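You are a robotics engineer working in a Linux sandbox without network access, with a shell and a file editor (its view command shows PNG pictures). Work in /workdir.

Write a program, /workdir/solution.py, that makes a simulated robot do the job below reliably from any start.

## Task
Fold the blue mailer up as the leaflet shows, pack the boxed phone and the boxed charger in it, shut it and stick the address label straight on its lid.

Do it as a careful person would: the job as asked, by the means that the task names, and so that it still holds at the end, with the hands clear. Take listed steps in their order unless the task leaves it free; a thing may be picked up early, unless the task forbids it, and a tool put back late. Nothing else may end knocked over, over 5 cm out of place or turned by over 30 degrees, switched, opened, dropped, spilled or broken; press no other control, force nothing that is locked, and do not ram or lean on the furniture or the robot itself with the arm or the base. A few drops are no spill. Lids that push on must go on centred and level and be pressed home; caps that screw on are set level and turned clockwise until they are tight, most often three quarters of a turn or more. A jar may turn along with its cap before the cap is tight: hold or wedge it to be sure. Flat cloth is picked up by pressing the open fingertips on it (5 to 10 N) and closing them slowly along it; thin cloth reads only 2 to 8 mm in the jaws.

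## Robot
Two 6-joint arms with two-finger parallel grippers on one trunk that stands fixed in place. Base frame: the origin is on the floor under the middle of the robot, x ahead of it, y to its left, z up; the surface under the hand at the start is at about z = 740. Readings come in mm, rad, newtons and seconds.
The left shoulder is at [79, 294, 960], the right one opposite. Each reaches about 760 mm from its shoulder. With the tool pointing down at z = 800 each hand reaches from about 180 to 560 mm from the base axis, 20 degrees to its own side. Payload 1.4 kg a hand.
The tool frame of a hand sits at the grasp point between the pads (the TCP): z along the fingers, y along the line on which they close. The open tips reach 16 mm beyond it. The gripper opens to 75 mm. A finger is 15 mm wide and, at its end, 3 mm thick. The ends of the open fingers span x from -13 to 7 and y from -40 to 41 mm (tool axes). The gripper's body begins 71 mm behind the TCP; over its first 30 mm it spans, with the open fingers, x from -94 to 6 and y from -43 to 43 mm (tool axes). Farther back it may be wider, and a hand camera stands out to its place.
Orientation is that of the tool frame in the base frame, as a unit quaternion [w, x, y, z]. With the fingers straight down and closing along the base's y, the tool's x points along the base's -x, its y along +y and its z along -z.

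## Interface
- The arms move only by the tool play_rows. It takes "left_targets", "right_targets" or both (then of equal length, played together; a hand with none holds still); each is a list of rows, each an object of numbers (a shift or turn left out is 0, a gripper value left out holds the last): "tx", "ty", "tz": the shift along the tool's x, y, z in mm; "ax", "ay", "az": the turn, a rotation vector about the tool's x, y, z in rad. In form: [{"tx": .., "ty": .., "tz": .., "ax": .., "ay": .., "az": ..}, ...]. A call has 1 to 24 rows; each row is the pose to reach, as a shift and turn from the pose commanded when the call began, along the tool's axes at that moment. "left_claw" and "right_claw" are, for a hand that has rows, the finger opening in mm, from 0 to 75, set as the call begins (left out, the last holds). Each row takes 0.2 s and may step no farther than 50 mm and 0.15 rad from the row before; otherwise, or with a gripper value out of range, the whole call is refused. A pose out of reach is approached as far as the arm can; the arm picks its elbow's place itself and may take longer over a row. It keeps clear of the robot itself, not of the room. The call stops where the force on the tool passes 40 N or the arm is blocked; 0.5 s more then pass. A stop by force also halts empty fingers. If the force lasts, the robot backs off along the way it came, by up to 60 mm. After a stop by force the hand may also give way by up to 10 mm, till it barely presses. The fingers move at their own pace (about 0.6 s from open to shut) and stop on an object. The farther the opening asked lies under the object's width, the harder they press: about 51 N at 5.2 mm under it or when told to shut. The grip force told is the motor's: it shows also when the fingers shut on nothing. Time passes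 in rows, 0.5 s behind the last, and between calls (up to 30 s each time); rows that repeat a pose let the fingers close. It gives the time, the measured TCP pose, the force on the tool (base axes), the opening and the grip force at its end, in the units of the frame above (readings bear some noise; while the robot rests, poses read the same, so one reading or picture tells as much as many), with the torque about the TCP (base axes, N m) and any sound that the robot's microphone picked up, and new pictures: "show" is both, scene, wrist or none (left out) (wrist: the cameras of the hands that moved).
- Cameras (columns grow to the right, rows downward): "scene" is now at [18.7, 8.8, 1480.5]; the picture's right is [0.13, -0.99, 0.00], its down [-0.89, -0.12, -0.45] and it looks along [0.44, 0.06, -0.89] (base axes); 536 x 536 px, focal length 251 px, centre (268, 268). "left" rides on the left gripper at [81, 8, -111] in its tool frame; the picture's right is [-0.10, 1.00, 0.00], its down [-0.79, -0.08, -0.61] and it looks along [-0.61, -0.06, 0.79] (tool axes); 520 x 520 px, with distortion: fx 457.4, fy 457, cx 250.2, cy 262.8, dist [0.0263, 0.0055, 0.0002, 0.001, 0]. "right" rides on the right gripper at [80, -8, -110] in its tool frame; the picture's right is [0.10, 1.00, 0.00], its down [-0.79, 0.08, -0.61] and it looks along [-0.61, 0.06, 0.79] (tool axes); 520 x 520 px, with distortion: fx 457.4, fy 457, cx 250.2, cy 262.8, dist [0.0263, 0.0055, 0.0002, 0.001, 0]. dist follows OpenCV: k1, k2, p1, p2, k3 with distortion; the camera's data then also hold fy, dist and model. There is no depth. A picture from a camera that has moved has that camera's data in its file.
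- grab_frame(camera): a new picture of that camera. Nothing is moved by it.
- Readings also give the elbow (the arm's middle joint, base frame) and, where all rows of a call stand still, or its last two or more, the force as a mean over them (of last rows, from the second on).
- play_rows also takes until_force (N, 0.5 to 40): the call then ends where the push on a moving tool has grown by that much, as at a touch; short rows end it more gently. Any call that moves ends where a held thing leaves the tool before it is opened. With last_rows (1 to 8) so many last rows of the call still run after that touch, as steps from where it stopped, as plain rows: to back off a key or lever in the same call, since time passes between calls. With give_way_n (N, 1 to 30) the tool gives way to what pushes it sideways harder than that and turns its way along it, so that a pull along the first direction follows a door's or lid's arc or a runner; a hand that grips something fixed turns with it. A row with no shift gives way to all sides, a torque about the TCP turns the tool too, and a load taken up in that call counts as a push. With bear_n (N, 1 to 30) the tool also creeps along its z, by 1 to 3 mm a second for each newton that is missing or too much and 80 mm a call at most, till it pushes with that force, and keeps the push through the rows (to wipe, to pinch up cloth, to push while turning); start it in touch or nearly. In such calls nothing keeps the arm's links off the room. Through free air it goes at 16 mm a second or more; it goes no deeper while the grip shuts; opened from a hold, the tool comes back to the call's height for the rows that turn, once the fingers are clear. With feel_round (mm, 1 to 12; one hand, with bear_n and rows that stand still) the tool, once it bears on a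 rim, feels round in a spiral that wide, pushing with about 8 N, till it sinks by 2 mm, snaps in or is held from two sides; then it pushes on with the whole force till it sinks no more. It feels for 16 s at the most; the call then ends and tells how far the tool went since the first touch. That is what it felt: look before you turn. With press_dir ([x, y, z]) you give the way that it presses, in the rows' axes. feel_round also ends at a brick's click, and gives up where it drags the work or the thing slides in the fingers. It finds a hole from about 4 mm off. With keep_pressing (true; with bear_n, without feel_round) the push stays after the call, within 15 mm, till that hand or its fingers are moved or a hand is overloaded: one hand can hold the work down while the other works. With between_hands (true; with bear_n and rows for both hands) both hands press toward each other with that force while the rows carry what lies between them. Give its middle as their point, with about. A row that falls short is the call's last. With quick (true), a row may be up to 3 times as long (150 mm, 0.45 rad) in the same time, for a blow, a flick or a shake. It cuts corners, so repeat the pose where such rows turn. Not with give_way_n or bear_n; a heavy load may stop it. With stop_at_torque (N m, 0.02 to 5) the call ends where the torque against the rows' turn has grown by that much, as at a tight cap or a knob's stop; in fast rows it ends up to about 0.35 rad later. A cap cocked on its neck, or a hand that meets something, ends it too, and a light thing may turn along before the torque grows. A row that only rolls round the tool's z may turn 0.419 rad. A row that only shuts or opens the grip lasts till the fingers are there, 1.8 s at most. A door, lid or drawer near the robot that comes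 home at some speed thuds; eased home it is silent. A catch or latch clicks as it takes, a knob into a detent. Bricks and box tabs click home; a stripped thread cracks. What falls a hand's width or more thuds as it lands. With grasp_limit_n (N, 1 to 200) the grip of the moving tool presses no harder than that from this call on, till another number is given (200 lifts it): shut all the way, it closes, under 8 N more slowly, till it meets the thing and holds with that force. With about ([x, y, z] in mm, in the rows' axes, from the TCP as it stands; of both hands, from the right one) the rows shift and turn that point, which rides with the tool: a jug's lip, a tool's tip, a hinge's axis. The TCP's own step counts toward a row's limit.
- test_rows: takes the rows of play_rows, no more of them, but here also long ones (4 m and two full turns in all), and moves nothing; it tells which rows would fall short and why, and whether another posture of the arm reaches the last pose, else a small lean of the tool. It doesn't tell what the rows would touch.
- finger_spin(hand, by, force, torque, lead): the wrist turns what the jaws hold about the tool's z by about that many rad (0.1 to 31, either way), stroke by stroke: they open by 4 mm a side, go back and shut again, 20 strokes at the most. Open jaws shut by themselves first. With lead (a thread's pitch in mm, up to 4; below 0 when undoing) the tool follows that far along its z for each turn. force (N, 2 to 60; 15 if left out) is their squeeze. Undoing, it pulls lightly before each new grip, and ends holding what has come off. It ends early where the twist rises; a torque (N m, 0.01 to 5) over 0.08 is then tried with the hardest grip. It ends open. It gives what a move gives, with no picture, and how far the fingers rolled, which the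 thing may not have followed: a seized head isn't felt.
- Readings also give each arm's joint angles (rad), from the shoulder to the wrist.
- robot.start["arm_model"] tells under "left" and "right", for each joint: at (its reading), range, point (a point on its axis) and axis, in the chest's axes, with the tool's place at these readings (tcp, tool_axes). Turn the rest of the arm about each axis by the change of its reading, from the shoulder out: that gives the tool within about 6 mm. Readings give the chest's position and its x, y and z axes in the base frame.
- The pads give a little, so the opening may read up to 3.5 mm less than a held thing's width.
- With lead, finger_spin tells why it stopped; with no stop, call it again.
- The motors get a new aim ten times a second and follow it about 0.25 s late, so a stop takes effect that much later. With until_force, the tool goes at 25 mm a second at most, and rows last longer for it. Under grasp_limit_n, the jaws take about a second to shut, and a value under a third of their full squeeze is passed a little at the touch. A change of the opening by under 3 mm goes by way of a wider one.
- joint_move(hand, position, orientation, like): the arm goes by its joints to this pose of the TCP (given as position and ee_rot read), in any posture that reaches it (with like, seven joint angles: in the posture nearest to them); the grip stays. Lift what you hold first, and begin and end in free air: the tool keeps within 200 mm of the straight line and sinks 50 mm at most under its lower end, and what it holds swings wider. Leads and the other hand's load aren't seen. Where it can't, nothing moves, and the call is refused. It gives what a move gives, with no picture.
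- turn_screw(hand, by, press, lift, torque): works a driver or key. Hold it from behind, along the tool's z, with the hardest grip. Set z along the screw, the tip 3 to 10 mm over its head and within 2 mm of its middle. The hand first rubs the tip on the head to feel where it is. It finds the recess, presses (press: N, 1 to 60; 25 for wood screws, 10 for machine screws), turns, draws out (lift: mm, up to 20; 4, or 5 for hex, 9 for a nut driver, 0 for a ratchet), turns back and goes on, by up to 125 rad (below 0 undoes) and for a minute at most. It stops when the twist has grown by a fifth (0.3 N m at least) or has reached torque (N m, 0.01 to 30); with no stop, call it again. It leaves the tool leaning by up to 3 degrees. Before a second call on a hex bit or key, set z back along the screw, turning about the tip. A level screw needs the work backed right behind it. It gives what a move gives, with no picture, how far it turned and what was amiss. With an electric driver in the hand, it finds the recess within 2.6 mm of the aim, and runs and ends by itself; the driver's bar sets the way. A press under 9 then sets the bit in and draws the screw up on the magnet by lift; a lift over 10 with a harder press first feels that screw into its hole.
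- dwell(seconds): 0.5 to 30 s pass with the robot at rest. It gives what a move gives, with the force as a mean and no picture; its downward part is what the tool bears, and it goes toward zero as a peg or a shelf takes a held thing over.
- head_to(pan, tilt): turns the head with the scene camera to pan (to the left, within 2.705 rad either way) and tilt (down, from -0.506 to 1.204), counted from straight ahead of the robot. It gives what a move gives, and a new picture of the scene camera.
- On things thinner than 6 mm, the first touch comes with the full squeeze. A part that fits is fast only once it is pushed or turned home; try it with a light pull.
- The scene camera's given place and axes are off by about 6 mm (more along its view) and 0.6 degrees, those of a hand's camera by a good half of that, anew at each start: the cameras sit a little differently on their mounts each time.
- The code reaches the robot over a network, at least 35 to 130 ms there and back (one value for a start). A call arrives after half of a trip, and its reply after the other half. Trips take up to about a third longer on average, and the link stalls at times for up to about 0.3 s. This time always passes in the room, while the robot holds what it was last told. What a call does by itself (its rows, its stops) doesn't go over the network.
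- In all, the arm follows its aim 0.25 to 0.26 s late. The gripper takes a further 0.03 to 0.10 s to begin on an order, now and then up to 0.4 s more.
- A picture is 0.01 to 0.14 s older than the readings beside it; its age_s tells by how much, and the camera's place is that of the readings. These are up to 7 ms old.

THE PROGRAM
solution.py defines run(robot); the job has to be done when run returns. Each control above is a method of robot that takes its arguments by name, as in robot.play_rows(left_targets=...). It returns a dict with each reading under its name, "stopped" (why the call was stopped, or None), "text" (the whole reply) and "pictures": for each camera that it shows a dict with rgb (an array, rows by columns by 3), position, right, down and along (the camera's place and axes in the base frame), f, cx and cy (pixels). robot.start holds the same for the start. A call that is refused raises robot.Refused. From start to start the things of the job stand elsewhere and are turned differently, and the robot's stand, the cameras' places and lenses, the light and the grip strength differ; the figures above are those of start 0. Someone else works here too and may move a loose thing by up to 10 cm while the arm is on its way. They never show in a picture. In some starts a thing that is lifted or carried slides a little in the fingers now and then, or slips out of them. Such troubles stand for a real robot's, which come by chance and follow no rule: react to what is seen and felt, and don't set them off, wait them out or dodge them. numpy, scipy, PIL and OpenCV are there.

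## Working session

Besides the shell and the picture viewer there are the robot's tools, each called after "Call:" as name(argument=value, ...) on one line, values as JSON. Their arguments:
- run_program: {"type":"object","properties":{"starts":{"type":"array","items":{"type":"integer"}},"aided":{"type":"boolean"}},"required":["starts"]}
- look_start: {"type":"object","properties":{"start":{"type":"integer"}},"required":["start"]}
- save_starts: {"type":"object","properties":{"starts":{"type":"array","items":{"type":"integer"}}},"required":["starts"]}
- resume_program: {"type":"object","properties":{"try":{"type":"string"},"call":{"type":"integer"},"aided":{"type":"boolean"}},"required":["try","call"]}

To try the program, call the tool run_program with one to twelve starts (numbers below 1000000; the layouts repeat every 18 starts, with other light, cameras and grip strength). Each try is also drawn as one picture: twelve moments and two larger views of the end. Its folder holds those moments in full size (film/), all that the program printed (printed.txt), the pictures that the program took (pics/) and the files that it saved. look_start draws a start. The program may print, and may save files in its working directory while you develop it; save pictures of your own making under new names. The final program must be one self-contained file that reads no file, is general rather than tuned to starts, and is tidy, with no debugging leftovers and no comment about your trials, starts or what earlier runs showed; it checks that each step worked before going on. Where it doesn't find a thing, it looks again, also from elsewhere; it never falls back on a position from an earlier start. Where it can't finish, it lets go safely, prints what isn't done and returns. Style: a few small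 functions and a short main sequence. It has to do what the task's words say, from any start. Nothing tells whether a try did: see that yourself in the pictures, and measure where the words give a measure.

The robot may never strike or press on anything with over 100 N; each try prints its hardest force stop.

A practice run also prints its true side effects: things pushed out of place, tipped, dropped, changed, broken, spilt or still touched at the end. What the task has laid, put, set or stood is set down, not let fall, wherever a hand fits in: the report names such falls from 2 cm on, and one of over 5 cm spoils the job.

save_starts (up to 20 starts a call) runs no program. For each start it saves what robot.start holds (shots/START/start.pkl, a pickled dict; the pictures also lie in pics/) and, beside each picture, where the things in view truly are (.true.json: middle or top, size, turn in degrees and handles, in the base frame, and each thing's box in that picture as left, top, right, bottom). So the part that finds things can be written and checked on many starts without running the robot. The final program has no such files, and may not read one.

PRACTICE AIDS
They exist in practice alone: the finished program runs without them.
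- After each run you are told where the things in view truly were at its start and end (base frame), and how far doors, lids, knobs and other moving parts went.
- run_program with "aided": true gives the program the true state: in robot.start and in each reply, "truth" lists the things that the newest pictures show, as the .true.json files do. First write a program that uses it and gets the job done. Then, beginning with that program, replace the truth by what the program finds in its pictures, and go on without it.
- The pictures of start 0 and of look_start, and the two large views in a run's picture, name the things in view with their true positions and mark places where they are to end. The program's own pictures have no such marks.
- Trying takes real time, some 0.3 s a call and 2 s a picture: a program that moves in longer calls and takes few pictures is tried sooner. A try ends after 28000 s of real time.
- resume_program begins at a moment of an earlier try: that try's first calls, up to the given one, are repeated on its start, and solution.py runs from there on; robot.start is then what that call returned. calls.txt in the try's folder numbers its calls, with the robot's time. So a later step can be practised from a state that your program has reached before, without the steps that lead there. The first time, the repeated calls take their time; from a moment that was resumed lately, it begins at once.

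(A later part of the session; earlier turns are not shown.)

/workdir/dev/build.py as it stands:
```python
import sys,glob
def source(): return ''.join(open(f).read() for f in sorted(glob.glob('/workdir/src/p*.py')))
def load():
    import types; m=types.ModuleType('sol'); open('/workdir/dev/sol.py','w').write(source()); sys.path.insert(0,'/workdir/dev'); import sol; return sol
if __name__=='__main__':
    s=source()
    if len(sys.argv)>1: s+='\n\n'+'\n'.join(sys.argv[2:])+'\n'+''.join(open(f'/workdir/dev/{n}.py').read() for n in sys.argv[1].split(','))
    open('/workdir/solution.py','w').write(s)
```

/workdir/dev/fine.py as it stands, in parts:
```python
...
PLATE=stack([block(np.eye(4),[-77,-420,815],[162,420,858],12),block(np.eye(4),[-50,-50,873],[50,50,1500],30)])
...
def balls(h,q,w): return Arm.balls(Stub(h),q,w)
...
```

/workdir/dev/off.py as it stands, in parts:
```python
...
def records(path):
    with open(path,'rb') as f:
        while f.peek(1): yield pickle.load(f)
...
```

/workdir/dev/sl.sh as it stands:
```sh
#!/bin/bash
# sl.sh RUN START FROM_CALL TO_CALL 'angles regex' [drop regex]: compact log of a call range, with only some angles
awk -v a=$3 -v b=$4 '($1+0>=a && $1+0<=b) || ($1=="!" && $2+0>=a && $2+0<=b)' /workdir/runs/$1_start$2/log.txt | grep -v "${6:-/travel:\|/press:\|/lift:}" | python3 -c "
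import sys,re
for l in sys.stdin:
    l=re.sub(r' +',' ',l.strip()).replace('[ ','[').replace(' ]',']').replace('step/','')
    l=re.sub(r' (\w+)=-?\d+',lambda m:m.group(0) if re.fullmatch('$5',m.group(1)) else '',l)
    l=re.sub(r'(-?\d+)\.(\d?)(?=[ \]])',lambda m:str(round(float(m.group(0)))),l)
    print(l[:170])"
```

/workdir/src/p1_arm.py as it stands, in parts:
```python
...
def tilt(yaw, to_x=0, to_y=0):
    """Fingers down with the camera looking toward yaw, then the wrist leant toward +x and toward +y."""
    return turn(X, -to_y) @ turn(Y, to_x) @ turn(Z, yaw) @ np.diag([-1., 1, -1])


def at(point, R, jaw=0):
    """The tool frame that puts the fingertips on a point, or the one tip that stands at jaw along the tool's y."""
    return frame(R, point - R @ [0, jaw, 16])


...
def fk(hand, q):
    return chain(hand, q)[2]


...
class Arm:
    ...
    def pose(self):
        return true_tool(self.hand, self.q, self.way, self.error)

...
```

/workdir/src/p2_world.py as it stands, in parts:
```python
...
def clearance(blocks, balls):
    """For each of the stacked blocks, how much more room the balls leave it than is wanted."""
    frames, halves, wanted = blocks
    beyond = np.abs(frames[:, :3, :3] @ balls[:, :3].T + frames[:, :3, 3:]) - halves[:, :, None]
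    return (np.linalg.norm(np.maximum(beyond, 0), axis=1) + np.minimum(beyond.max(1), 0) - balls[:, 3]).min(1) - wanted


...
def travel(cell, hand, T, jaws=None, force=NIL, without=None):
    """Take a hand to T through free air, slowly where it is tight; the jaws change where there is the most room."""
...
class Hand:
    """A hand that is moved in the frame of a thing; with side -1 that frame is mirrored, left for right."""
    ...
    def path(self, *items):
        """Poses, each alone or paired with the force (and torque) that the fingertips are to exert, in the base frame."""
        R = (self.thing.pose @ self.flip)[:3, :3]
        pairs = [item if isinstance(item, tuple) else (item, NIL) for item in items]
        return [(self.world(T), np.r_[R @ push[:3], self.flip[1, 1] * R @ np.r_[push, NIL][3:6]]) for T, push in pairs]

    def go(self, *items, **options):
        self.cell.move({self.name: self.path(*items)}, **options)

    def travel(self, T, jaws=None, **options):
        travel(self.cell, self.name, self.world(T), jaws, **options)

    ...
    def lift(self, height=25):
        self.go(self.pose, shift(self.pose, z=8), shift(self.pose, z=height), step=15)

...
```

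```bash
cd /workdir; bash dev/sl.sh 083 10 95 303 'F|B|..e' | grep -v TRACK | awk '{ $3="";$4="";$5="";$6="";$7="";$8="";$9=""; print}' | sed -E 's/M\[[^]]*\]//; s/ +/ /g; s/[0-9a-z_]+\///' | awk -F'|' '{k=$2; if (k!=p) print; p=k}' | cut -c1-110 | head -90
```

```text
95 pry_front:988 w42 g0 r15 | 
110 pry_front:985 w60 g13 r15 | F=16
111 pry_front:988 w59 g24 r16 | F=39
112 pry_front:989 w65 g0 r9 | F=14
126 pry_front:985 w59 g10 r16 | F=30
127 pry_front:988 w46 g15 r21 | F=57
128 pry_front:989 w53 g0 r3 | F=24
129 pry_front:990 w69 g0 r7 | F=21
140 raise_back:1017 w75 g0 r12 | t14 F=14
145 raise_back:1020 w0 g39 r16 | t14 F=13
146 raise_back:1021 w75 g0 r22 | F=8 B=14
147 raise_back:1022 w0 g40 r9 | F=8 B=89
148 raise_back:1023 w0 g39 r4 | F=8 B=38
161 fold_back:1066 w0 g35 r14 | t1 F=18 B=38
163 fold_back:1067 w0 g35 r5 | F=18 B=119
164 fold_back:1068 w0 g35 r4 | F=18 B=135
165 bear_down:967 w0 g35 r7 | F=18 lbe=-4 B=139 rbe=-4
166 bear_down:967 w0 g35 r14 | F=18 lbe=-8 B=142 rbe=-8
167 bear_down:967 w0 g35 r17 | F=18 lbe=-15 B=145 rbe=-15
168 fold_back:1070 w0 g35 r6 | F=18 lbe=-20 B=145 rbe=-20
169 fold_back:1071 w0 g35 r13 | F=18 lbe=-6 B=79 rbe=-6
179 pry_front:985 w58 g11 r14 | F=34 lbe=-6 B=79 rbe=-6
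180 pry_front:988 w47 g15 r17 | F=59 lbe=-6 B=66 rbe=-6
181 pry_front:989 w54 g4 r1 | F=53 lbe=-6 B=65 rbe=-6
182 pry_front:990 w70 g0 r8 | F=25 lbe=-6 B=65 rbe=-6
191 fold_front:1051 w38 g15 r7 | F=27 lbe=-6 B=65 rbe=-6
192 fold_front:1053 w18 g22 r8 | F=49 lbe=-6 B=65 rbe=-6
193 fold_front:1053 w3 g22 r8 | F=89 lbe=-6 B=65 rbe=-6
194 fold_front:1054 w2 g51 r12 | F=126 lbe=-6 B=50 rbe=-6
195 fold_front:1056 w25 g2 r6 | F=134 lbe=-6 B=56 rbe=-6
196 fold_front:1057 w25 g2 r7 | lfe=-2 rfe=-2 F=137 lbe=-6 B=58 rbe=-6
197 bear_down:967 w25 g2 r7 | lfe=-4 rfe=-4 F=138 lbe=-6 B=58 rbe=-6
198 bear_down:967 w25 g3 r11 | lfe=-5 rfe=-5 F=140 lbe=-6 B=58 rbe=-6
199 bear_down:967 w25 g3 r21 | lfe=-9 rfe=-9 F=142 lbe=-6 B=58 rbe=-6
200 fold_front:1059 w24 g0 r5 | F=80 lbe=-6 B=58 rbe=-6
218 fold_ear:1093 w0 g27 r7 | lfe=101 F=79 lbe=-6 B=58 rbe=-6
219 fold_ear:1094 w0 g27 r5 | lfe=158 F=70 lbe=-6 B=58 rbe=-6
220 fold_ear:1095 w0 g27 r3 | lfe=81 F=70 lbe=-6 B=58 rbe=-6
222 right_wall:1106 w0 g27 r10 | lfe=81 F=93 lbe=-6 B=58 rbe=-6
223 right_wall:1107 w0 g27 r2 | lfe=81 F=81 lbe=-6 B=58 rbe=-6
251 fold_ear:1093 w0 g40 r4 | lfe=81 rfe=96 F=81 lbe=-6 B=58 rbe=-6
252 fold_ear:1094 w0 g39 r4 | lfe=81 rfe=158 F=69 lbe=-6 B=58 rbe=-6
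253 fold_ear:1095 w0 g39 r5 | lfe=81 rfe=81 F=69 lbe=-6 B=58 rbe=-6
255 right_wall:1106 w0 g39 r11 | lfe=81 rfe=81 F=93 lbe=-6 B=58 rbe=-6
256 right_wall:1107 w0 g40 r5 | lfe=81 rfe=81 F=81 lbe=-6 B=58 rbe=-6
264 right_wall:1106 w0 g39 r9 | lfe=80 rfe=81 F=81 lbe=-6 B=87 rbe=-6
265 right_wall:1107 w0 g39 r5 | lfe=80 rfe=81 F=81 lbe=-6 B=79 rbe=-6
269 fold_ear:1093 w0 g39 r5 | lfe=80 rfe=81 F=81 lbe=-6 B=83 rbe=94
270 fold_ear:1094 w0 g39 r6 | lfe=80 rfe=81 F=81 lbe=-6 B=67 rbe=162
271 fold_ear:1095 w0 g40 r9 | lfe=80 rfe=80 F=76 lbe=-6 B=66 rbe=84
274 right_wall:1106 w0 g39 r3 | lfe=80 rfe=80 F=76 lbe=-6 B=86 rbe=84
275 right_wall:1107 w0 g40 r4 | lfe=80 rfe=80 F=76 lbe=-6 B=79 rbe=84
293 fold_ear:1093 w0 g29 r4 | lfe=80 rfe=80 F=76 lbe=90 B=79 rbe=84
294 fold_ear:1094 w0 g30 r5 | lfe=80 rfe=80 F=76 lbe=159 B=66 rbe=84
295 fold_ear:1095 w0 g30 r7 | lfe=80 rfe=80 F=76 lbe=82 B=65 rbe=84
298 right_wall:1106 w0 g29 r8 | lfe=80 rfe=80 F=76 lbe=82 B=88 rbe=84
299 right_wall:1107 w0 g29 r4 | lfe=80 rfe=80 F=76 lbe=82 B=79 rbe=84
```

```bash
cd /workdir; python3 -c "
import cv2,numpy as np
a=cv2.imread('start0/pics/000_left.png'); 
import glob
fs=sorted(glob.glob('runs/087_start10/film/*')); print(fs)
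b=cv2.imread('runs/087_start10/film.png'); print(b.shape)
a=cv2.imread('runs/083_start7/pics/000_left.png')
g=(255*(a/255)**.5).astype(np.uint8)
cv2.imwrite('v/t.png',cv2.resize(g[200:],None,fx=1.7,fy=1.7))"
```

```text
['runs/087_start10/film/00_636s.png', 'runs/087_start10/film/01_636s.png', 'runs/087_start10/film/02_672s.png', 'runs/087_start10/film/03_672s.png', 'runs/087_start10/film/04_672s.png', 'runs/087_start10/film/05_672s.png', 'runs/087_start10/film/06_708s.png', 'runs/087_start10/film/07_708s.png', 'runs/087_start10/film/08_708s.png', 'runs/087_start10/film/09_708s.png', 'runs/087_start10/film/10_708s.png', 'runs/087_start10/film/11_708s.png']
(1000, 1280, 3)
```

View /workdir/v/t.png

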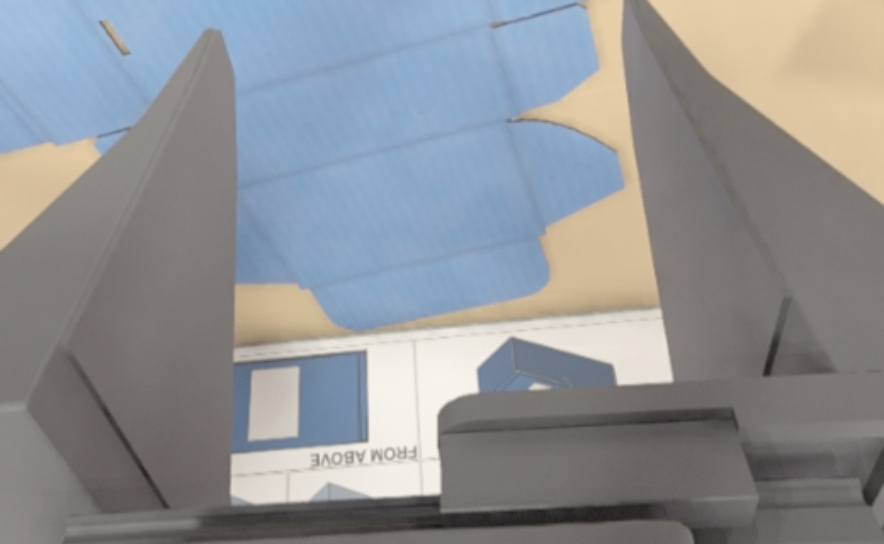

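```bash
cd /workdir
cat > dev/x_side.py <<'E'
def experiment(cell):
    cell.mailer.pose = cell.robot.pose()
    h = Hand(cell, 'right', 1); h.lift(85); cell.held = None
    def P(x, y, z): return at([x, y, z], tilt(0, -30, 0))
    for x, z, grip in ((10, 24, 12), (8, 20, 8), (12, 24, 18), (10, 22, 12)):
        h.travel(P(x - 25, -94, 80), 36)
        h.go(P(x, -94, z), step=12, settle=1)
        h.go(P(x, -90, z), jaws=0, grip=grip, hold=7)
        for f in (7, 13, 20): h.go((P(x, -90, max(7, z - f)), -f * Z), step=3, hold=1)
        h.go(h.pose)
        h.go(h.pose, jaws=30, hold=2)
        h.go(P(x - 25, -94, 80), step=15)
E
R="RESUME={7:('083_start7',290),10:('083_start10',303),11:('083_start11',322),2:('083_start2',327)}"; python3 dev/build.py h,x_side "TRUTH=1" "$R"
```

```text
(no output)
```

Call:
resume_program(try="083_start10", call=303, aided=true)

```text
start 10: the program ran to its end; ended at 654 s after 9 calls; force stops 0; side effects: pc mailer right back ear is still touched; pc mailer right front ear is still touched; picture: runs/088_start10/film.png
truly, at the start (base frame, mm): blue mailer middle [416.0, 26.0, 741.0], turned -72.0 degrees; boxed phone middle [413.0, -379.0, 749.0], turned -5.0 degrees; blue mailer inside top [420.0, 27.0, 743.0], turned -72.0 degrees; boxed charger middle [514.0, -248.0, 750.0], turned -82.0 degrees; address label middle [425.0, 374.0, 815.0], turned -102.0 degrees; blue mailer left front ear middle [303.0, 107.0, 741.0], turned to -0.0 degrees (shut 90.0, open 0.0); blue mailer left outer wall middle [377.0, 144.0, 741.0], turned to -0.0 degrees (shut 90.0, open 0.0); blue mailer right front ear middle [374.0, -107.0, 741.0], turned to -0.0 degrees (shut 90.0, open 0.0); blue mailer left wall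 top middle [366.0, 177.0, 741.0], turned to -0.0 degrees (shut 90.0, open 0.0); blue mailer front wall middle [337.0, 0.0, 741.0], turned to 0.0 degrees (shut 90.0, open 0.0); blue mailer left inner wall middle [355.0, 210.0, 741.0], turned to -0.0 degrees (shut 90.0, open 0.0); blue mailer left back ear middle [458.0, 158.0, 741.0], turned to 0.0 degrees (shut 90.0, open 0.0); blue mailer right outer wall middle [455.0, -93.0, 741.0], turned to -0.0 degrees (shut 90.0, open 0.0); blue mailer right wall top middle [466.0, -126.0, 741.0], turned to -0.0 degrees (shut 90.0, open 0.0); blue mailer right inner wall middle [477.0, -158.0, 741.0], turned to -0.0 degrees (shut 90.0, open 0.0); blue mailer back wall middle [495.0, 52.0, 741.0], turned to -0.0 degrees (shut 90.0, open 0.0)
truly, at the end (base frame, mm): blue mailer middle [370.0, 0.0, 741.0], turned -94.0 degrees; boxed phone middle [413.0, -379.0, 749.0], turned -5.0 degrees; blue mailer inside top [374.0, 0.0, 743.0], turned -94.0 degrees; boxed charger middle [514.0, -282.0, 750.0], turned -82.0 degrees; address label middle [425.0, 374.0, 815.0], turned -102.0 degrees; blue mailer right back ear middle [398.0, -93.0, 775.0], turned to 88.2 degrees (shut 90.0, open 0.0); blue mailer right front ear middle [326.0, -92.0, 776.0], turned to 77.9 degrees (shut 90.0, open 0.0); blue mailer right outer wall middle [361.0, -125.0, 742.0], turned to 0.1 degrees (shut 90.0, open 0.0); blue mailer right wall top middle [359.0, -160.0, 742.0], turned to -0.0 degrees (shut 90.0, open 0.0); blue mailer right lid wing middle [433.0, -110.0, 853.0], turned to 4.0 degrees (shut 90.0, open 0.0); blue mailer back wall middle [427.0, -4.0, 773.0], turned to 79.4 degrees (shut 90.0, open 0.0); blue mailer right inner wall middle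 [356.0, -193.0, 742.0], turned to 0.2 degrees (shut 90.0, open 0.0); blue mailer front wall middle [311.0, 4.0, 772.0], turned to 76.7 degrees (shut 90.0, open 0.0); blue mailer lid middle [442.0, -5.0, 853.0], turned to 0.1 degrees (shut 90.0, open 0.0); blue mailer left lid wing middle [449.0, 100.0, 853.0], turned to 1.1 degrees (shut 90.0, open 0.0); blue mailer left back ear middle [411.0, 92.0, 775.0], turned to 78.5 degrees (shut 90.0, open 0.0)
truly, parts that move: blue mailer left front ear turns from 90 (shut) to 0 (open) degrees: -0 at the start, -0 to 78.2 on the way, 78.1 at the end; blue mailer left outer wall turns from 90 (shut) to 0 (open) degrees: -0 at the start, -0 to -0 on the way, 0 at the end; blue mailer right front ear turns from 90 (shut) to 0 (open) degrees: -0 at the start, -0 to 80.6 on the way, 77.9 at the end; blue mailer left wall top turns from 90 (shut) to 0 (open) degrees: -0 at the start, -0 to -0 on the way, -0 at the end; blue mailer front wall turns from 90 (shut) to 0 (open) degrees: 0 at the start, 0 to 76.7 on the way, 76.7 at the end; blue mailer left inner wall turns from 90 (shut) to 0 (open) degrees: -0 at the start, -0 to -0 on the way, -0 at the end; blue mailer left back ear turns from 90 (shut) to 0 (open) degrees: 0 at the start, 0 to 78.5 on the way, 78.5 at the end; blue mailer right outer wall turns from 90 (shut) to 0 (open) degrees: -0 at the start, -0 to 0.1 on the way, 0.1 at the end
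prepare FAILED Trouble('an arm could not reach') 312 M[370 -0 -4.3] lfe=78 rfe=78 F=77 lbe=78 B=79 rbe=88 rw=4
```

```bash
cd /workdir; bash dev/sl.sh 088 10 300 400 'r.e|F|B'; grep -A12 Traceback runs/088*/log.txt
```

```text
308 run/experiment:1717 r [12 -94 24] e[2 0 0] w36 g0 r2 | M[370 -2 -4] rfe=80 F=76 B=79 rbe=86
309 run/experiment:1718 r [10 -89 23] e[0 1 -1] w2 g14 r2 | M[370 -0 -4] rfe=81 F=77 B=79 rbe=91
310 run/experiment:1719 r [8 -89 20] e[-2 1 3] w3 g13 r15 | M[370 -0 -4] rfe=80 F=77 B=79 rbe=90
311 run/experiment:1719 r [7 -91 18] e[-3 -1 7] w2 g12 r23 | M[370 -0 -4] rfe=78 F=77 B=79 rbe=89
! 312 ["right hand out of reach, approached as far as the arm can: row 1 (row 1: the arm would meet the robot's body; short by 15 mm and 0.052 rad)"]
312 run/experiment:1719 r [5 -91 17] e[0 0 0] w2 g13 r26 | M[370 -0 -4] rfe=78 F=77 B=79 rbe=88
Traceback (most recent call last):
  File "solution.py", line 1700, in run
    if OPT('experiment'): keep(cell, max(first, 0), 'exp'); log('=== exp', rob.n); experiment(cell); raise Enough
                                                                                   ~~~~~~~~~~^^^^^^
  File "solution.py", line 1719, in experiment
    for f in (7, 13, 20): h.go((P(x, -90, max(7, z - f)), -f * Z), step=3, hold=1)
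                          ~~~~^^^^^^^^^^^^^^^^^^^^^^^^^^^^^^^^^^^^^^^^^^^^^^^^^^^^
  File "solution.py", line 494, in go
    self.cell.move({self.name: self.path(*items)}, **options)
    ~~~~~~~~~~~~~~^^^^^^^^^^^^^^^^^^^^^^^^^^^^^^^^^^^^^^^^^^^
  File "solution.py", line 1647, in logged
    try: _move(cell, paths, **kw)
         ~~~~~^^^^^^^^^^^^^^^^^^^
```

```bash
cd /workdir; sed -n 188,218p dev/st.py; for r in 056 057 058 059; do echo "## $r"; ls runs/${r}_start0 | tr '\n' ' '; echo; cat runs/${r}_start0/printed.txt runs/${r}_start0/log.txt 2>/dev/null | cut -c1-210 | tail -22; done | cut -c1-200 | tail -75
```

```text
def chain_edge(a,h,ax,rad,tan,x0,ay=10):
    return (at(arc([x0,93.2,1.5],Y_,a,129.5)+[0,3.5,-h],tilt(0,ax,ay)),arc(O3,Y_,a,-rad,-tan))
def crack_side(x,sd,x0=-20):
    w=H(x,sd); A=at([x0,235,0],tilt(0,0,5)); E=lambda a,rad,tan:chain_edge(a,1.5,0,rad,tan,x0,5)
    w.go([up(A,50)],0,step=30); w.go(up(A,6),step=12,settle=1)
    w.go([(up(A,-1),[0,0,-1.5]),(E(0,0,0)[0],[0,-2,-2]),(E(0,0,0)[0],[0,-6,-2])],step=3,tag='edge')
    w.go([E(3,6,.8),E(10,6,1.2),E(20,6,1.2)],step=5,tag='a20'); w.go([E(32,5,1.2),E(44,5,1.2)],step=8,tag='a44')
    w.go([E(32,2,.5),E(22,1,.3),E(12,0,0),frame(p=[0,16,0])@E(12,0,0)[0]],step=12,tag='rest')
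def side_wall(x,sd,x0=-16):
    w=H(x,sd); P=[chain_edge(a,*table([7,45,65,92],a,[13,13,15,26],[-8,-25,-25,-25],[4,2.5,1,0],[.8,1.2,1.2,1.2]),x0) for a in (7,15,25,35,45,55,65,75,85,92)]
    w.go(frame(p=[0,10,0])@P[0][0],0,step=12,settle=1)
    w.go([(P[0][0],P[0][1]*[1,1,0])],step=3,tag='edge')
    w.go(P[:5],step=10,tag='a45'); w.go(P[5:],step=12,tag='a90')
    Q=lambda y,z,ay,f,g=60:(at([x0,y,z],tilt(0,-25,ay),-g/2),[0,*f])
    w.go(Q(70,100,15,(-1.5,-.7)),60,step=8,hold=2,tag='open')
    w.go([Q(58,88,15,(-1.5,-1.5)),Q(51,70,15,(-1,-2.3))],step=8,tag='flat')
    w.go([Q(50,50,10,(0,-2.3)),Q(52,32,5,(.5,-2))],step=8,tag='down')
    G=at([x0,90,28],tilt(0,-25,0))
    w.go(at([x0,84,30],tilt(0,-25,0)),24,step=4,hold=1,grasp_limit_n=200,tag='w24')
def seat(x,sd,x0=-16):
    w=H(x,sd); G=lambda z:at([x0,90,z],tilt(0,-25,0))
    w.go(G(30),7.5,step=4,hold=3,tag='shut')
    for k in range(3):
        grip=x.reply[w.name+'_finger_force']; print('grip',grip,w.arm.width)
        w.go([(G(30),[0,0,-min(1.2*grip+2,29)]),(G(24),[0,0,-min(1.2*grip+2,29)])],step=3,hold=2,tag='drag'); ok='click' in x.reply['text']
        w.go(w.pose); ok|='click' in x.reply['text']
        if ok: break
        w.go(G(30),14,hold=2); w.go(G(30),0,hold=6,grasp_limit_n=18,tag='again')
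    w.go(w.pose,22,hold=1,grasp_limit_n=200,tag='loose'); w.go([at([x0-20,90,78],tilt(0,-25,0))],step=25)
    T=at([-8,90,68],tilt(0,-22,0)); w.go(up(T,7),0,hold=1,settle=1); w.go([up(T,-1),(T,[0,0,-22])],step=3,tag='press'); w.lift(frame(p=[-25,70,50])@w.goal,tag='off')

   ! 160 ['stopped in row 2 (right hand): the held thing left the tool; the commanded pose is now the measured one']
160 w10        r [-15.7 -90.3  26.3] e[0. 0. 0.] f[-0.1 -0.2  0.1] w13 r4 | M[384, 30, 742] -2 t0 F=84 B=84 rfe=89 lbe=84 ro=90 rt=70 ri=105 rw=1 r.fing~outer-:2 r.fing~top-:3 r.fing~inner-:0
161 w7         r [-15.5 -90.7  25.8] e[ 0.5 -0.7  3.8] f[ 0.8  0.4 -2.7] w9 r8 | M[385, 31, 741] -2 t0 F=84 B=84 rfe=90 lbe=84 ro=90 rt=70 ri=110 rw=1 r.fing~front ear-:2 r.fing~outer-:0 r.fing~top-:0
162 ease       r [-15.8 -90.4  25.8] e[ 0.2 -0.4  3.8] f[ 0.9  0.6 -3. ] w9 r8 | M[385, 31, 741] -2 t0 F=84 B=84 rfe=90 lbe=84 ro=90 rt=70 ri=110 rw=1 r.fing~front ear-:3 r.fing~outer-:0 r.fing~top-:0
163 pinch      r [-20.  -93.2  22.2] e[-4.  -3.2  0.2] f[  0.6   0.3 -21.6] w9 r24 | M[385, 31, 742] -2 t0 F=84 B=84 rfe=90 lbe=84 ro=90 rt=70 ri=110 rw=1 r.fing~front ear-:0 r.fing~outer-:2 r.fing~to
165 loose      r [-21.  -93.1  24.3] e[-1.   0.1  2.1] f[-0.   0.2 -0.8] w30 r3 | M[385, 31, 741] -2 t0 F=84 B=84 rfe=90 lbe=84 ro=90 rt=69 ri=109 rw=1 
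166 off        r [ -45.7 -164.7  104.3] e[-0.7 -1.5  2.1] f[-0.2  0.2 -0. ] w30 r6 | M[385, 31, 741] -2 t0 F=84 B=84 rfe=90 lbe=84 ro=90 rt=69 ri=109 rw=1 
    located 170 [385.3  31.3] -2.0 M[385, 31, 741] -2 t0 lfe=90 rfe=87 ro=51 rt=49 ri=64 rw=1
KEEP side 170
## 057
calls.txt film film.png log.txt pics printed.txt servo.pkl solution.py state_side.pkl state_w24.pkl 
154 a90        r [-15.7 -87.2 105.4] e[0.3 4.9 0.5] f[ 0.3  0.7 -0.5] w0 r9 | M[385, 31, 741] -2 t0 F=84 B=85 rfe=92 rbe=88 ro=84.6 rt=24.4 ri=6.1 
155 open       r [-15.9 -95.1  96.8] e[0.1 3.9 4.6] f[ 1.   2.  -2.7] w60 r5 | M[385, 31, 741] -2 t0 F=84 B=85 rfe=92 rbe=92 ro=90.5 rt=32.1 ri=10.1 
156 flat       r [-16.2 -78.3  61.1] e[-0.2  1.7 -1.1] f[ 0.4  0.4 -3.4] w60 r4 | M[385, 31, 741] -2 t0 F=84 B=85 rfe=92 rbe=90 ro=90.4 rt=80.0 ri=11.9 
157 down       r [-16.1 -79.1  28.8] e[-0.1  2.7 -0.6] f[ 0.1 -1.7 -1. ] w60 r5 | M[385, 31, 741] -2 t0 F=84 B=85 rfe=91 rbe=90 ro=90.1 rt=93.0 ri=41.2 
158 w24        r [-16.5 -84.1  29.2] e[-0.5 -0.1 -0.8] f[ 0.2 -0.  -0.1] w22 r4 | M[385, 31, 741] -2 t0 F=85 B=85 rfe=90 rbe=89 ro=89.5 rt=93.6 ri=68.4 r.fing~front ear-:4 r.fing~outer-:0 r.fing~top-:
KEEP w24 158
159 shut       r [-16.6 -90.5  31.6] e[-0.6 -0.5  1.6] f[ 0.2 -0.3  0.5] w9 r4 | M[385, 31, 741] -2 t0 F=84 B=85 rfe=90 rbe=90 ro=90.0 rt=68.8 ri=111.2 r.fing~front ear-:2 r.fing~outer-:0 r.fing~top-:
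36.9
160 ease       r [-16.7 -90.5  31.6] e[-0.7 -0.5  1.6] f[ 0.3 -0.2  0.1] w9 r3 | M[385, 31, 741] -2 t0 F=84 B=85 rfe=90 rbe=90 ro=90.0 rt=68.8 ri=111.2 r.fing~front ear-:2 r.fing~outer-:0 r.fing~top-:
36.8
161 drag       r [-17.4 -91.2  30.1] e[-1.4 -1.2  5.1] f[  1.6   0.4 -11.9] w9 r17 | M[384, 31, 741] -2 t0 F=84 B=85 rfe=90 rbe=90 ro=90.0 rt=68.8 ri=111.2 r.fing~front ear-:2 r.fing~outer-:1 r.fing~t
36.1
162 drag       r [-17.7 -90.9  29.9] e[-1.7 -0.9 11.9] f[  3.4   1.4 -16.9] w9 r21 | M[384, 31, 741] -2 t0 F=84 B=85 rfe=90 rbe=90 ro=90.0 rt=68.9 ri=111.1 r.fing~front ear-:2 r.fing~outer-:0 r.fing~t
36.9
163 drag       r [-17.8 -90.7  28.9] e[-1.8 -0.7 18.9] f[  4.9   2.4 -21.7] w9 r26 | M[384, 31, 741] -2 t0 F=84 B=85 rfe=90 rbe=90 ro=90.1 rt=69.3 ri=110.7 r.fing~front ear-:2 r.fing~outer-:0 r.fing~t
36.7
164 loose      r [-17.  -87.3  30.6] e[0.8 3.4 1.7] f[-0.  -0.1  0. ] w20 r8 | M[385, 31, 741] -2 t0 F=84 B=85 rfe=89 rbe=89 ro=89.0 rt=70.5 ri=96.9 r.fing~outer-:1 r.fing~top-:2 r.fing~inner-:3
166 over       r [ -9.7 -89.8  71.6] e[ 0.3 -0.8 -0.4] f[-0.3 -0.1  0.6] w0 r5 | M[384, 31, 741] -2 t0 F=84 B=85 rfe=87 rbe=85 ro=51.1 rt=53.0 ri=65.1 
167 press      r [-15.4 -92.7  64.6] e[-5.4 -3.7 -3.4] f[  0.3   0.1 -22.7] w0 r24 | M[384, 31, 741] -2 t0 F=84 B=85 rfe=89 rbe=87 ro=52.0 rt=50.6 ri=67.8 
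168 off        r [ -34.9 -160.   120.5] e[ 0.1 -1.   2.5] f[ 0.4  0.3 -1.4] w0 r5 | M[384, 31, 741] -2 t0 F=84 B=85 rfe=92 ro=51.5 rt=50.5 ri=65.9 
    located 172 [384.   31.3] -2.0 M[384, 31, 741] -2 t0 rfe=92 ro=51.4 rt=50.5 ri=65.9
KEEP side 172
## 058
calls.txt film film.png log.txt printed.txt servo.pkl solution.py 
159 shut       r [-16.1 -90.5  31.3] e[-0.1 -0.5  1.3] f[ 0.2 -0.1  0.1] w9 r5 | M[385, 31, 741] -2 t0 ro=90.0 rt=69.1 ri=110.9 37.7
161 open       r [-14.6 -89.3  30.1] e[1.4 0.7 0.1] f[ 0.1 -0.2  0. ] w13 r8 | M[385, 31, 741] -2 t0 ro=89.7 rt=69.7 ri=107.7 0.1
162 close7     r [-14.8 -90.3  29.8] e[ 1.2 -0.3 -0.2] f[-0.1  0.2 -0.2] w9 r6 | M[385, 31, 741] -2 t0 ro=90.0 rt=70.0 ri=110.1 24.9
163 drag       r [-15.  -91.5  28.6] e[ 1.  -1.5  3.6] f[ 0.8  0.5 -9.8] w9 r14 | M[385, 31, 741] -2 t0 ro=89.9 rt=70.1 ri=109.9 24.8
164 drag       r [-15.2 -90.4  27.9] e[ 0.8 -0.4 12.9] f[  3.2   1.9 -16.8] w9 r22 | M[385, 31, 741] -2 t0 ro=90.0 rt=70.3 ri=109.7 24.6
167 open       r [-15.9 -88.3  31.2] e[0.1 1.7 1.2] f[-0.2  0.1  0.7] w13 r4 | M[385, 31, 741] -2 t0 ro=89.8 rt=69.4 ri=109.2 0.0
168 close12    r [-15.5 -90.2  31.1] e[ 0.5 -0.2  1.1] f[-0.1  0.2  0.3] w9 r2 | M[385, 31, 741] -2 t0 ro=90.2 rt=69.6 ri=110.4 22.9
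169 drag       r [-16.9 -91.2  28.9] e[-0.9 -1.2  3.9] f[  1.6   0.8 -16.8] w9 r18 | M[385, 31, 741] -2 t0 ro=90.1 rt=70.1 ri=110.0 23.6
170 drag       r [-17.  -91.2  27.3] e[-1.  -1.2 12.3] f[  3.4   1.8 -22.2] w9 r24 | M[385, 31, 741] -2 t0 ro=90.0 rt=79.6 ri=100.8 24.1
   ! 171 ['heard: click']
173 open       r [-16.4 -89.1  31.4] e[-0.4  0.9  1.4] f[-0.5 -0.   1.2] w13 r3 | M[385, 31, 741] -2 t0 ro=89.6 rt=79.4 ri=99.9 0.2
174 close18    r [-16.4 -90.2  31.1] e[-0.4 -0.2  1.1] f[0.3 0.1 0. ] w9 r2 | M[385, 31, 741] -2 t0 ro=90.2 rt=80.1 ri=100.3 18.9
175 drag       r [-19.9 -92.8  26.4] e[-3.9 -2.8  1.4] f[  0.9   0.2 -20.3] w10 r23 | M[385, 31, 741] -2 t0 ro=89.9 rt=80.5 ri=99.9 19.3
176 drag       r [-18.8 -92.6  16.1] e[-2.8 -2.6  1.1] f[  1.2   0.5 -21.4] w9 r22 | M[385, 32, 741] -2 t0 ro=90.0 rt=85.1 ri=95.3 19.1
178 loose      r [-18.  -89.9  18.8] e[-1.8  0.1 -0. ] f[-0.2 -0.2  0.9] w20 r4 | M[384, 32, 741] -2 t0 ro=89.5 rt=84.5 ri=94.8 0.0
179 up         r [-38.4 -90.8  75.7] e[-2.4 -0.8 -0.3] f[-0.3 -0.4  2.1] w20 r4 | M[384, 32, 741] -2 t0 ro=89.5 rt=84.5 ri=94.8 0.0
## 059
calls.txt film film.png log.txt pics printed.txt servo.pkl solution.py state_box.pkl state_side.pkl 
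KEEP side 175
179 pin        r [-15.2 -44.8   2.9] e[-3.2 -4.8 -1.1] f[ -0.4  -0.3 -17.6] w0 r16 | M[385, 32, 741] -2 t0 F=84 B=85 ro=90 rt=88 ri=91 
183 edge       l [-17.8 224.4   1.7] e[ 2.2 -1.8  1.7] f[-0.1 -5.8 -2.2] w0 r7 | M[385, 32, 741] -2 t0 F=84 B=85 ro=90 rt=88 ri=91 
184 a20        l [-18.  213.9  44.6] e[ 2.  -4.5  0.4] f[-0.  -5.4  0. ] w0 r6 | M[385, 31, 741] -2 t0 F=84 B=85 lo=7 lt=14 li=13 ro=90 rt=88 ri=91 
185 a44        l [-18.2 180.9  88.8] e[ 1.8 -8.9 -1.2] f[-0.2 -2.7  1.2] w0 r3 | M[385, 31, 741] -2 t0 F=84 B=85 lo=25 lt=27 li=15 ro=90 rt=88 ri=91 
186 rest       l [-23.5 238.5  24.5] e[-3.5 -0.8 -2.4] f[0.1 0.1 2.8] w0 r3 | M[385, 31, 741] -2 t0 F=84 B=85 lo=7 lt=10 ro=90 rt=88 ri=91 
189 edge       l [-15.6 221.6   6.8] e[ 0.4 -3.7  2.5] f[ 0.2 -3.4 -2.2] w0 r10 | M[385, 31, 741] -2 t0 F=84 B=85 lo=2 lt=16 li=5 ro=90 rt=88 ri=91 l.fing~inner+:1
190 a45        l [-13.7 179.6  83.6] e[ 2.3 -8.6  3.5] f[ 0.2 -1.2 -1.6] w0 r5 | M[384, 31, 741] -2 t0 F=84 B=85 lo=30 lt=26 li=11 ro=90 rt=88 ri=91 l.fing~inner+:3
191 a90        l [-14.2  87.3 105.4] e[ 1.8 -4.9  0.5] f[-0.2 -0.5  0.3] w0 r3 | M[384, 31, 741] -2 t0 F=84 B=85 lo=86 lt=19 li=6 ro=90 rt=88 ri=91 
192 open       l [-13.1  93.8  93.6] e[ 2.9 -5.2  1.4] f[-0.6 -0.2  0.1] w60 r5 | M[384, 31, 741] -2 t0 F=84 B=84 lo=90 lt=33 li=12 ro=90 rt=88 ri=91 
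193 flat       l [-15.3  78.3  60.8] e[ 0.7 -1.7 -1.4] f[-0.  -0.6 -2.9] w60 r5 | M[384, 31, 741] -2 t0 F=84 B=84 lo=90 lt=82 li=12 ro=90 rt=88 ri=91 
194 down       l [-17.5  79.2  27.5] e[-1.5 -2.7 -1.9] f[-0.4  1.9 -0.1] w60 r6 | M[384, 31, 741] -2 t0 F=84 B=84 lo=90 lt=93 li=42 ro=90 rt=88 ri=91 
195 w24        l [-17.5  83.   28.3] e[-1.5 -1.  -1.7] f[-0.3  0.2  1. ] w24 r4 | M[384, 31, 741] -2 t0 F=84 B=84 lo=89 lt=93 li=68 ro=90 rt=88 ri=91 l.fing~front ear+:3 l.fing~outer+:0 l.fing~top+:1
196 shut       l [-17.4  89.5  29.2] e[-1.4 -0.5 -0.8] f[-0.4  0.   0.9] w9 r6 | M[384, 31, 741] -2 t0 F=84 B=84 lo=90 lt=71 li=110 ro=90 rt=88 ri=91 l.fing~front ear+:2 l.fing~outer+:0 l.fing~top+:0 
grip 24.5 9.0
   ! 197 ['heard: click']
197 drag       l [-24.8  92.6  21.3] e[-8.8  2.6 -2.7] f[  0.5   0.2 -23. ] w9 r25 | M[384, 31, 741] -2 t0 F=84 B=84 lo=90 lt=81 li=100 ro=90 rt=88 ri=91 l.fing~front ear+:1 l.fing~outer+:2 l.fing~top
199 loose      l [-17.1  89.1  28.4] e[-0.1 -0.5  0.6] f[-0.4  0.3  1.1] w22 r4 | M[384, 31, 741] -2 t0 F=84 B=84 lo=90 lt=81 li=98 ro=90 rt=88 ri=91 
203 press      l [-13.1  91.9  65.6] e[-5.1  1.9 -2.4] f[ -0.4   0.1 -19.9] w0 r17 | M[384, 31, 741] -2 t0 F=84 lo=90 lt=85 li=94 ro=90 rt=88 ri=91 
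204 off        l [-35.6 160.3 120.8] e[-2.6  0.3  2.8] f[ 0.  -0.6 -1. ] w0 r4 | M[384, 31, 741] -2 t0 F=84 B=84 lo=90 lt=85 li=94 ro=90 rt=88 ri=91 
    located 208 [384.  31.] -2.0 M[384, 31, 741] -2 t0 lo=90 lt=85 li=94 ro=90 rt=88 ri=91
KEEP box 208
```

```bash
cd /workdir; python3 - <<'E'
import json
d=json.load(open('shots/0/pics/000_scene.true.json')) if __import__('os').path.exists('shots/0/pics/000_scene.true.json') else None
import glob
if d is None: d=json.load(open(glob.glob('shots/0/**/*scene*.true.json',recursive=True)[0]))
for t in (d if isinstance(d,list) else d.get('things',d)):
    if any(k in t['name'] for k in ('left wall top','left inner','left outer','left front ear','front wall')): print({k:v for k,v in t.items() if k!='box'})
E
```

```text
{'name': 'blue mailer left wall top', 'centre': [363.0, 196.0, 741.0], 'moves': 'turns', 'axis': [1.0, 0.08, 0.0], 'pivot': [363.0, 192.0, 741.0], 'now': -0.0, 'shut_open': [90.0, 0.0]}
{'name': 'blue mailer left outer wall', 'centre': [366.0, 161.0, 741.0], 'moves': 'turns', 'axis': [1.0, 0.08, 0.0], 'pivot': [368.0, 129.0, 741.0], 'now': -0.0, 'shut_open': [90.0, 0.0]}
{'name': 'blue mailer left inner wall', 'centre': [360.0, 229.0, 741.0], 'handles': [[359.0, 253.0, 741.0]], 'moves': 'turns', 'axis': [1.0, 0.08, 0.0], 'pivot': [363.0, 199.0, 741.0], 'now': -0.0, 'shut_open': [90.0, 0.0]}
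{'name': 'blue mailer left front ear', 'centre': [286.0, 142.0, 741.0], 'handles': [[288.0, 159.0, 741.0]], 'moves': 'turns', 'axis': [1.0, 0.08, 0.0], 'pivot': [285.0, 119.0, 741.0], 'now': -0.0, 'shut_open': [90.0, 0.0]}
{'name': 'blue mailer front wall', 'centre': [293.0, 30.0, 741.0], 'moves': 'turns', 'axis': [-0.08, 1.0, 0.0], 'pivot': [324.0, 32.0, 741.0], 'now': 0.0, 'shut_open': [90.0, 0.0]}
```

```bash
cd /workdir/dev; cat > t1.py <<'E'
from fine import *
from off import records
for d in records('/workdir/runs/088_start10/servo.pkl'):
    n,h,c,gq,q,aq,way,w,kw,f=d
    if n>=310:
        b=balls(h,aq,3); print(n,h,np.round(gq,2),np.round(aq,2),np.round(q,2),w[:3],fk(h,aq)[:3,3],clearance(PLATE,b),b[np.argmin(b[:,0]+ (b[:,2]>900)*500)])
E
python3 t1.py; cat ../src/p5_pack.py
```

```text
310 right [ 0.7  0.4  2.2 -0.   1.9  0.8] [0.7 0.5 2.3 0.1 1.9 0.8] [0.7 0.4 2.2 0.  1.9 0.8] [ 0.  0. -7.] [329.3 -92.3 754. ] [ -2.6 104.7] [195.4 -86.8 821.1  24. ]
311 right [ 0.7  0.4  2.2 -0.   1.9  0.8] [0.7 0.5 2.3 0.1 1.9 0.8] [0.7 0.4 2.2 0.  1.9 0.8] [  0.   0. -13.] [ 306.8 -108.3  734.1] [-18.6  97.3] [179.1 -99.9 812.1  24. ]
312 right [0.7 0.4 2.2 0.  1.9 0.8] [0.7 0.4 2.2 0.  1.9 0.8] [0.7 0.4 2.2 0.  1.9 0.8] [0. 0. 0.] [354.4 -72.8 781.2] [ 16.7 116.4] [214.7 -72.  835.4  24. ]


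# ---------------------------------------------------------------- the goods

def footprint(good):
    """Balls that fill a boxed good, in its own frame."""
    length, width, height = good.size
    return np.array([[x, y, height / 2, 16] for x in np.linspace(13 - length / 2, length / 2 - 13, 5) for y in (13 - width / 2, width / 2 - 13)])


def grasps(good):
    return [at([0, 0, 4 + abs(lean) / 10], turn(Z, yaw) @ tilt(0, lean)) for lean in (0, 10, -10, 20, -20) for yaw in (0, 180)]


def packed_pose(box, good, T):
    """Where the good is to lie in the box when it is held by grasp T: the charger goes on top of the phone."""
    return box @ frame(turn(Z, -90 * np.sign(T[0, 0])), [-3, 0, 3 + GOODS['phone'][2] * (good.name == 'charger')])


def best_grasp(cell, good, pose):
    """The ease and the tool frame of the best grasp of a good that lies at pose."""
    def ease(T):
        return min(space.ease([shift(pose @ T, z=z) for z in (20, 90)]), 10,
                   space.ease([shift(packed_pose(cell.place, good, T) @ T, z=z) for z in (20, 70)], fixed=True))

    space = Space(cell, 'right', 75, without=good)
    space.other = space.other + 1000 * np.r_[Y, 0]
    return max(((ease(T) - k / 4, T) for k, T in enumerate(grasps(good))), key=lambda option: option[0])


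def free_spot(cell, good):
    """The nearest pose at which a good is out of the way of the work and easy to pick up; None if it lies so already."""
    def clear(blocks, pose):
        return clearance(blocks, np.c_[apply(pose, balls[:, :3]), balls[:, 3]]).min()

    balls, about = footprint(good), stack(cell.blocks(without=good)[3:])
    work = stack([block(blend(cell.mailer.pose, cell.place, t) @ T, *bounds, 45)
                  for t in (0, .5, 1) for T, bounds in zip(folded(cell.angles).values(), BOUNDS)])
    here = min(clear(about, good.pose), 0) - 2
    steps = sorted(((x, y) for x in range(-300, 301, 30) for y in range(-300, 61, 30)), key=lambda step: np.hypot(*step))
    for x, y in steps:
        pose, spare = shift(good.pose, x, y), 10 * bool(x or y)
        if (clear(work, pose) > spare and pose[0, 3] > cell.front + 50 + spare and clear(about, pose) > 2 * spare - 5
                and all(clear(about, blend(good.pose, pose, t)) > here for t in np.arange(.1, 1, .1))
                and best_grasp(cell, good, pose)[0] > spare / 2):
            return pose if spare else None
    return None


def slide_good(cell, good, target):
    """Drag a good over the table to the pose target, with a fingertip on its top."""
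    space, options = Space(cell, 'right', 0, without=good), []
    for lean, yaw in product((0, -15, 15, -30), range(0, 360, 45)):
        T = at([0, 0, good.size[2] + abs(lean) / 10], turn(Z, yaw) @ tilt(0, lean))
        options.append((min(space.ease([shift(pose @ T, z=z) for pose in (good.pose, target) for z in (25, 60)]), 12) - abs(lean) / 10, T))
    hand, T, way = Hand(cell, 'right', thing=good), max(options, key=lambda option: option[0])[1], inv(good.pose) @ target
    hand.travel(shift(T, z=30), 28)
    hand.press(T, -7 * Z)
    push = 3 * way[:3, 3] / np.linalg.norm(way[:3, 3]) - 7 * Z
    hand.go((blend(T, way @ T, .1), push), (way @ T, push), step=10)
    hand.lift()
    good.pose = target


def make_room(cell):
    """Slide the goods to where they are out of the way, the outermost first."""
    for good in sorted(cell.goods, key=lambda good: good.pose[1, 3]):
        spot = None if inside(cell, good) else free_spot(cell, good)
        if spot is not None:
            slide_good(cell, good, spot)
            for hand in SIDE:
                stand_by(cell, hand)


def inside(cell, good):
    x, y, _ = apply(inv(cell.mailer.pose), good.pose[:3, 3])
    return abs(x) < 40 and abs(y) < 60 and cell.angles['front'] > 60


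def pack(cell, good):
    """Pick a good up by its sides and set it down in the box."""
    release(cell)
    make_room(cell)
    hand = Hand(cell, 'right', thing=good)
    for _ in range(3):
        T = best_grasp(cell, good, good.pose)[1]
        hand.travel(aim_camera('right', 10 * Z, T[:3, :3], 240), 75)
        if find_closely(cell, good, 'right') < 15:
            break
    hand.travel(shift(T, z=30), 75)
    hand.go(T, step=10, settle=1)
    hand.go(T, jaws=0, grip=28, hold=5)
    if abs(hand.arm.width - good.size[1]) > 5:
        raise Trouble(f'the {good.name} is not in the fingers')
    weight, balls = good.size[0] / 60 * Z, footprint(good)
    hand.go((shift(T, z=25), weight), step=12)
    hand.arm.load = np.c_[apply(inv(T), balls[:, :3]), balls[:, 3]]
    good.pose = packed_pose(cell.mailer.pose, good, T)
    hand.travel(shift(T, z=815 - good.pose[2, 3]), force=weight, without=good)
    hand.go((shift(T, z=10), weight), step=15, settle=1)
    hand.go((shift(T, z=-1), -2 * Z), step=3)
    hand.arm.load = balls[:0]
    hand.go(T, jaws=good.size[1] + 9, hold=3)
    hand.go(shift(T, z=820 - good.pose[2, 3]), step=25)


# ---------------------------------------------------------------- the label

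LABEL_SPOT, FREE = -21, 64      # how far left of the lid's middle the label goes; how much of it hangs from the fingers


def at_label(x, z, gape, yaw, lean):
    """The tool frame, in the label's frame, with the lower fingertip x beyond the label's near edge and z above it."""
    return at([x - LABEL[0] / 2, 0, z], tilt(yaw, -lean), np.sign(yaw) * gape / 2)


def over_lid(x, z, yaw, lean, gape=0):
    """The tool frame, in the mailer's frame, with the far fingertip x beyond the lid's middle and z above the lid."""
    return at([x, LABEL_SPOT, LID_TOP + z], tilt(yaw, -lean), -np.sign(yaw) * gape / 2)


def label_plan(cell):
    """The hand's yaw and lean for the label, and the nearest pose of the box at which the hand can lay it so."""
    space, options = Space(cell, 'left', 26, without=cell.label), []
    space.other = space.other - 1000 * np.r_[Y, 0]
    for yaw, lean in ((yaw, lean) for lean in (45, 38, 30) for yaw in (-90, 90)):
        pick = space.ease([cell.label.pose @ at_label(x, z, 26, yaw, lean) for x, z in ((-25, 40), (-12, -12), (45, 75))])
        for y, turned in ((y, turned) for y in range(0, 181, 30) for turned in (0, -10, -20, -30)):
            pose = shift(cell.mailer.pose, y=y) @ frame(turn(Z, turned))
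            lay = min(100 * margin('left', pose @ over_lid(*spot, yaw, angle)) - 4
                      for *spot, angle in ((-4, 80, lean), (-24, 5, lean), (-24, 5, -6), (0, 0, 0)))
            room = (np.linalg.norm((pose - cell.feeder)[:2, 3]) - 250) / 3
            cost = (45 - lean) / 4 + y / 60 + abs(turned) / 8 + 2 * bool(y or turned)
            options.append((min(pick, lay, room, 10) - cost, yaw, lean, pose))
    return max(options, key=lambda option: option[0])[1:]


def take_label(cell, yaw, lean):
    """Pinch the label by its overhang and peel it off the feeder."""
    def edge(x, z, gape=0):
        return at_label(x, z, gape, yaw, lean)

    hand = Hand(cell, 'left', thing=cell.label)
    for _ in range(3):
        hand.travel(aim_camera('left', -10 * X, tilt(yaw, -lean / 2), 210), 75)
        if find_closely(cell, cell.label, 'left') < 15:
            break
    hand.travel(edge(-25, 40, 26), 26)
    hand.go(edge(-12, -4, 26), step=15, settle=1)
    hand.go(edge(-5, -12, 26), edge(7, -12, 26), step=5, settle=1)
    hand.go(edge(7, -7, 26), edge(10.5, 3, 26), step=4, settle=1)
    for gape in (14, 6, 0):
        hand.go(edge(10.5, 3, gape), jaws=gape, hold=3 * (gape == 0))
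    hand.go(edge(14, 15), edge(24, 35), edge(34, 55), edge(45, 75), edge(40, 100), step=6)


def lay_label(cell, yaw, lean):
    """Touch the label's far end to the lid, lay the rest down behind it, and draw the fingers off it."""
    hand, slope = Hand(cell, 'left'), np.radians(92 - lean)
    x, z, end = LABEL[0] / 2 - FREE * np.cos(slope), FREE * np.sin(slope), LABEL[0] / 2 - FREE
    hand.arm.load = np.array([[side, 0, 16 + along, 14] for side in (-18, 18) for along in (10, 32, 54)], float)
    approach(hand, over_lid(x, z + 35, yaw, lean), None)
    hand.arm.load = hand.arm.load[:0]
    hand.go(over_lid(x, z + 8, yaw, lean), step=10, settle=1)
    hand.go(over_lid(x, z, yaw, lean), over_lid(end + 12.2, z - 10, yaw, lean), step=3)
    hand.go(over_lid(end + 7, 25, yaw, lean), over_lid(end + 4.5, 14, yaw, lean), step=3)
    hand.go(over_lid(end + 5, 14, yaw, 20), over_lid(end + 7, 14, yaw, -4), step=8)
    hand.go(over_lid(end + 7, 14, yaw, -6, 8), jaws=8)
    for gape in (18, 30, 42):
        hand.go((over_lid(end + 9, 0, yaw, -6, gape), [0, 0, -8, 0, 4 * gape, 0]), jaws=gape)
    hand.lift(25)


def stick_label(cell):
    release(cell)
    yaw, lean, pose = label_plan(cell)
    if gap(pose, cell.mailer.pose) @ [1, 100] > 5:
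        slide_mailer(cell, pose)
        look(cell)
    park(cell, 'right')
    take_label(cell, yaw, lean)
    lay_label(cell, yaw, lean)
    smooth_label(cell, yaw)
    cell.labelled = True


def smooth_label(cell, yaw):
    """Press on the label's middle and open the jaws along it, track by track."""
    hand = Hand(cell, 'left')
    for y in (7, -7, 22, -22):
        T = shift(over_lid(0, 0, yaw, 0), y=y)
        hand.go(shift(T, z=20), jaws=0, hold=2)
        hand.press(T, -11 * Z)
        hand.go((T, -11 * Z), jaws=72, hold=3)
        hand.lift(25)
```

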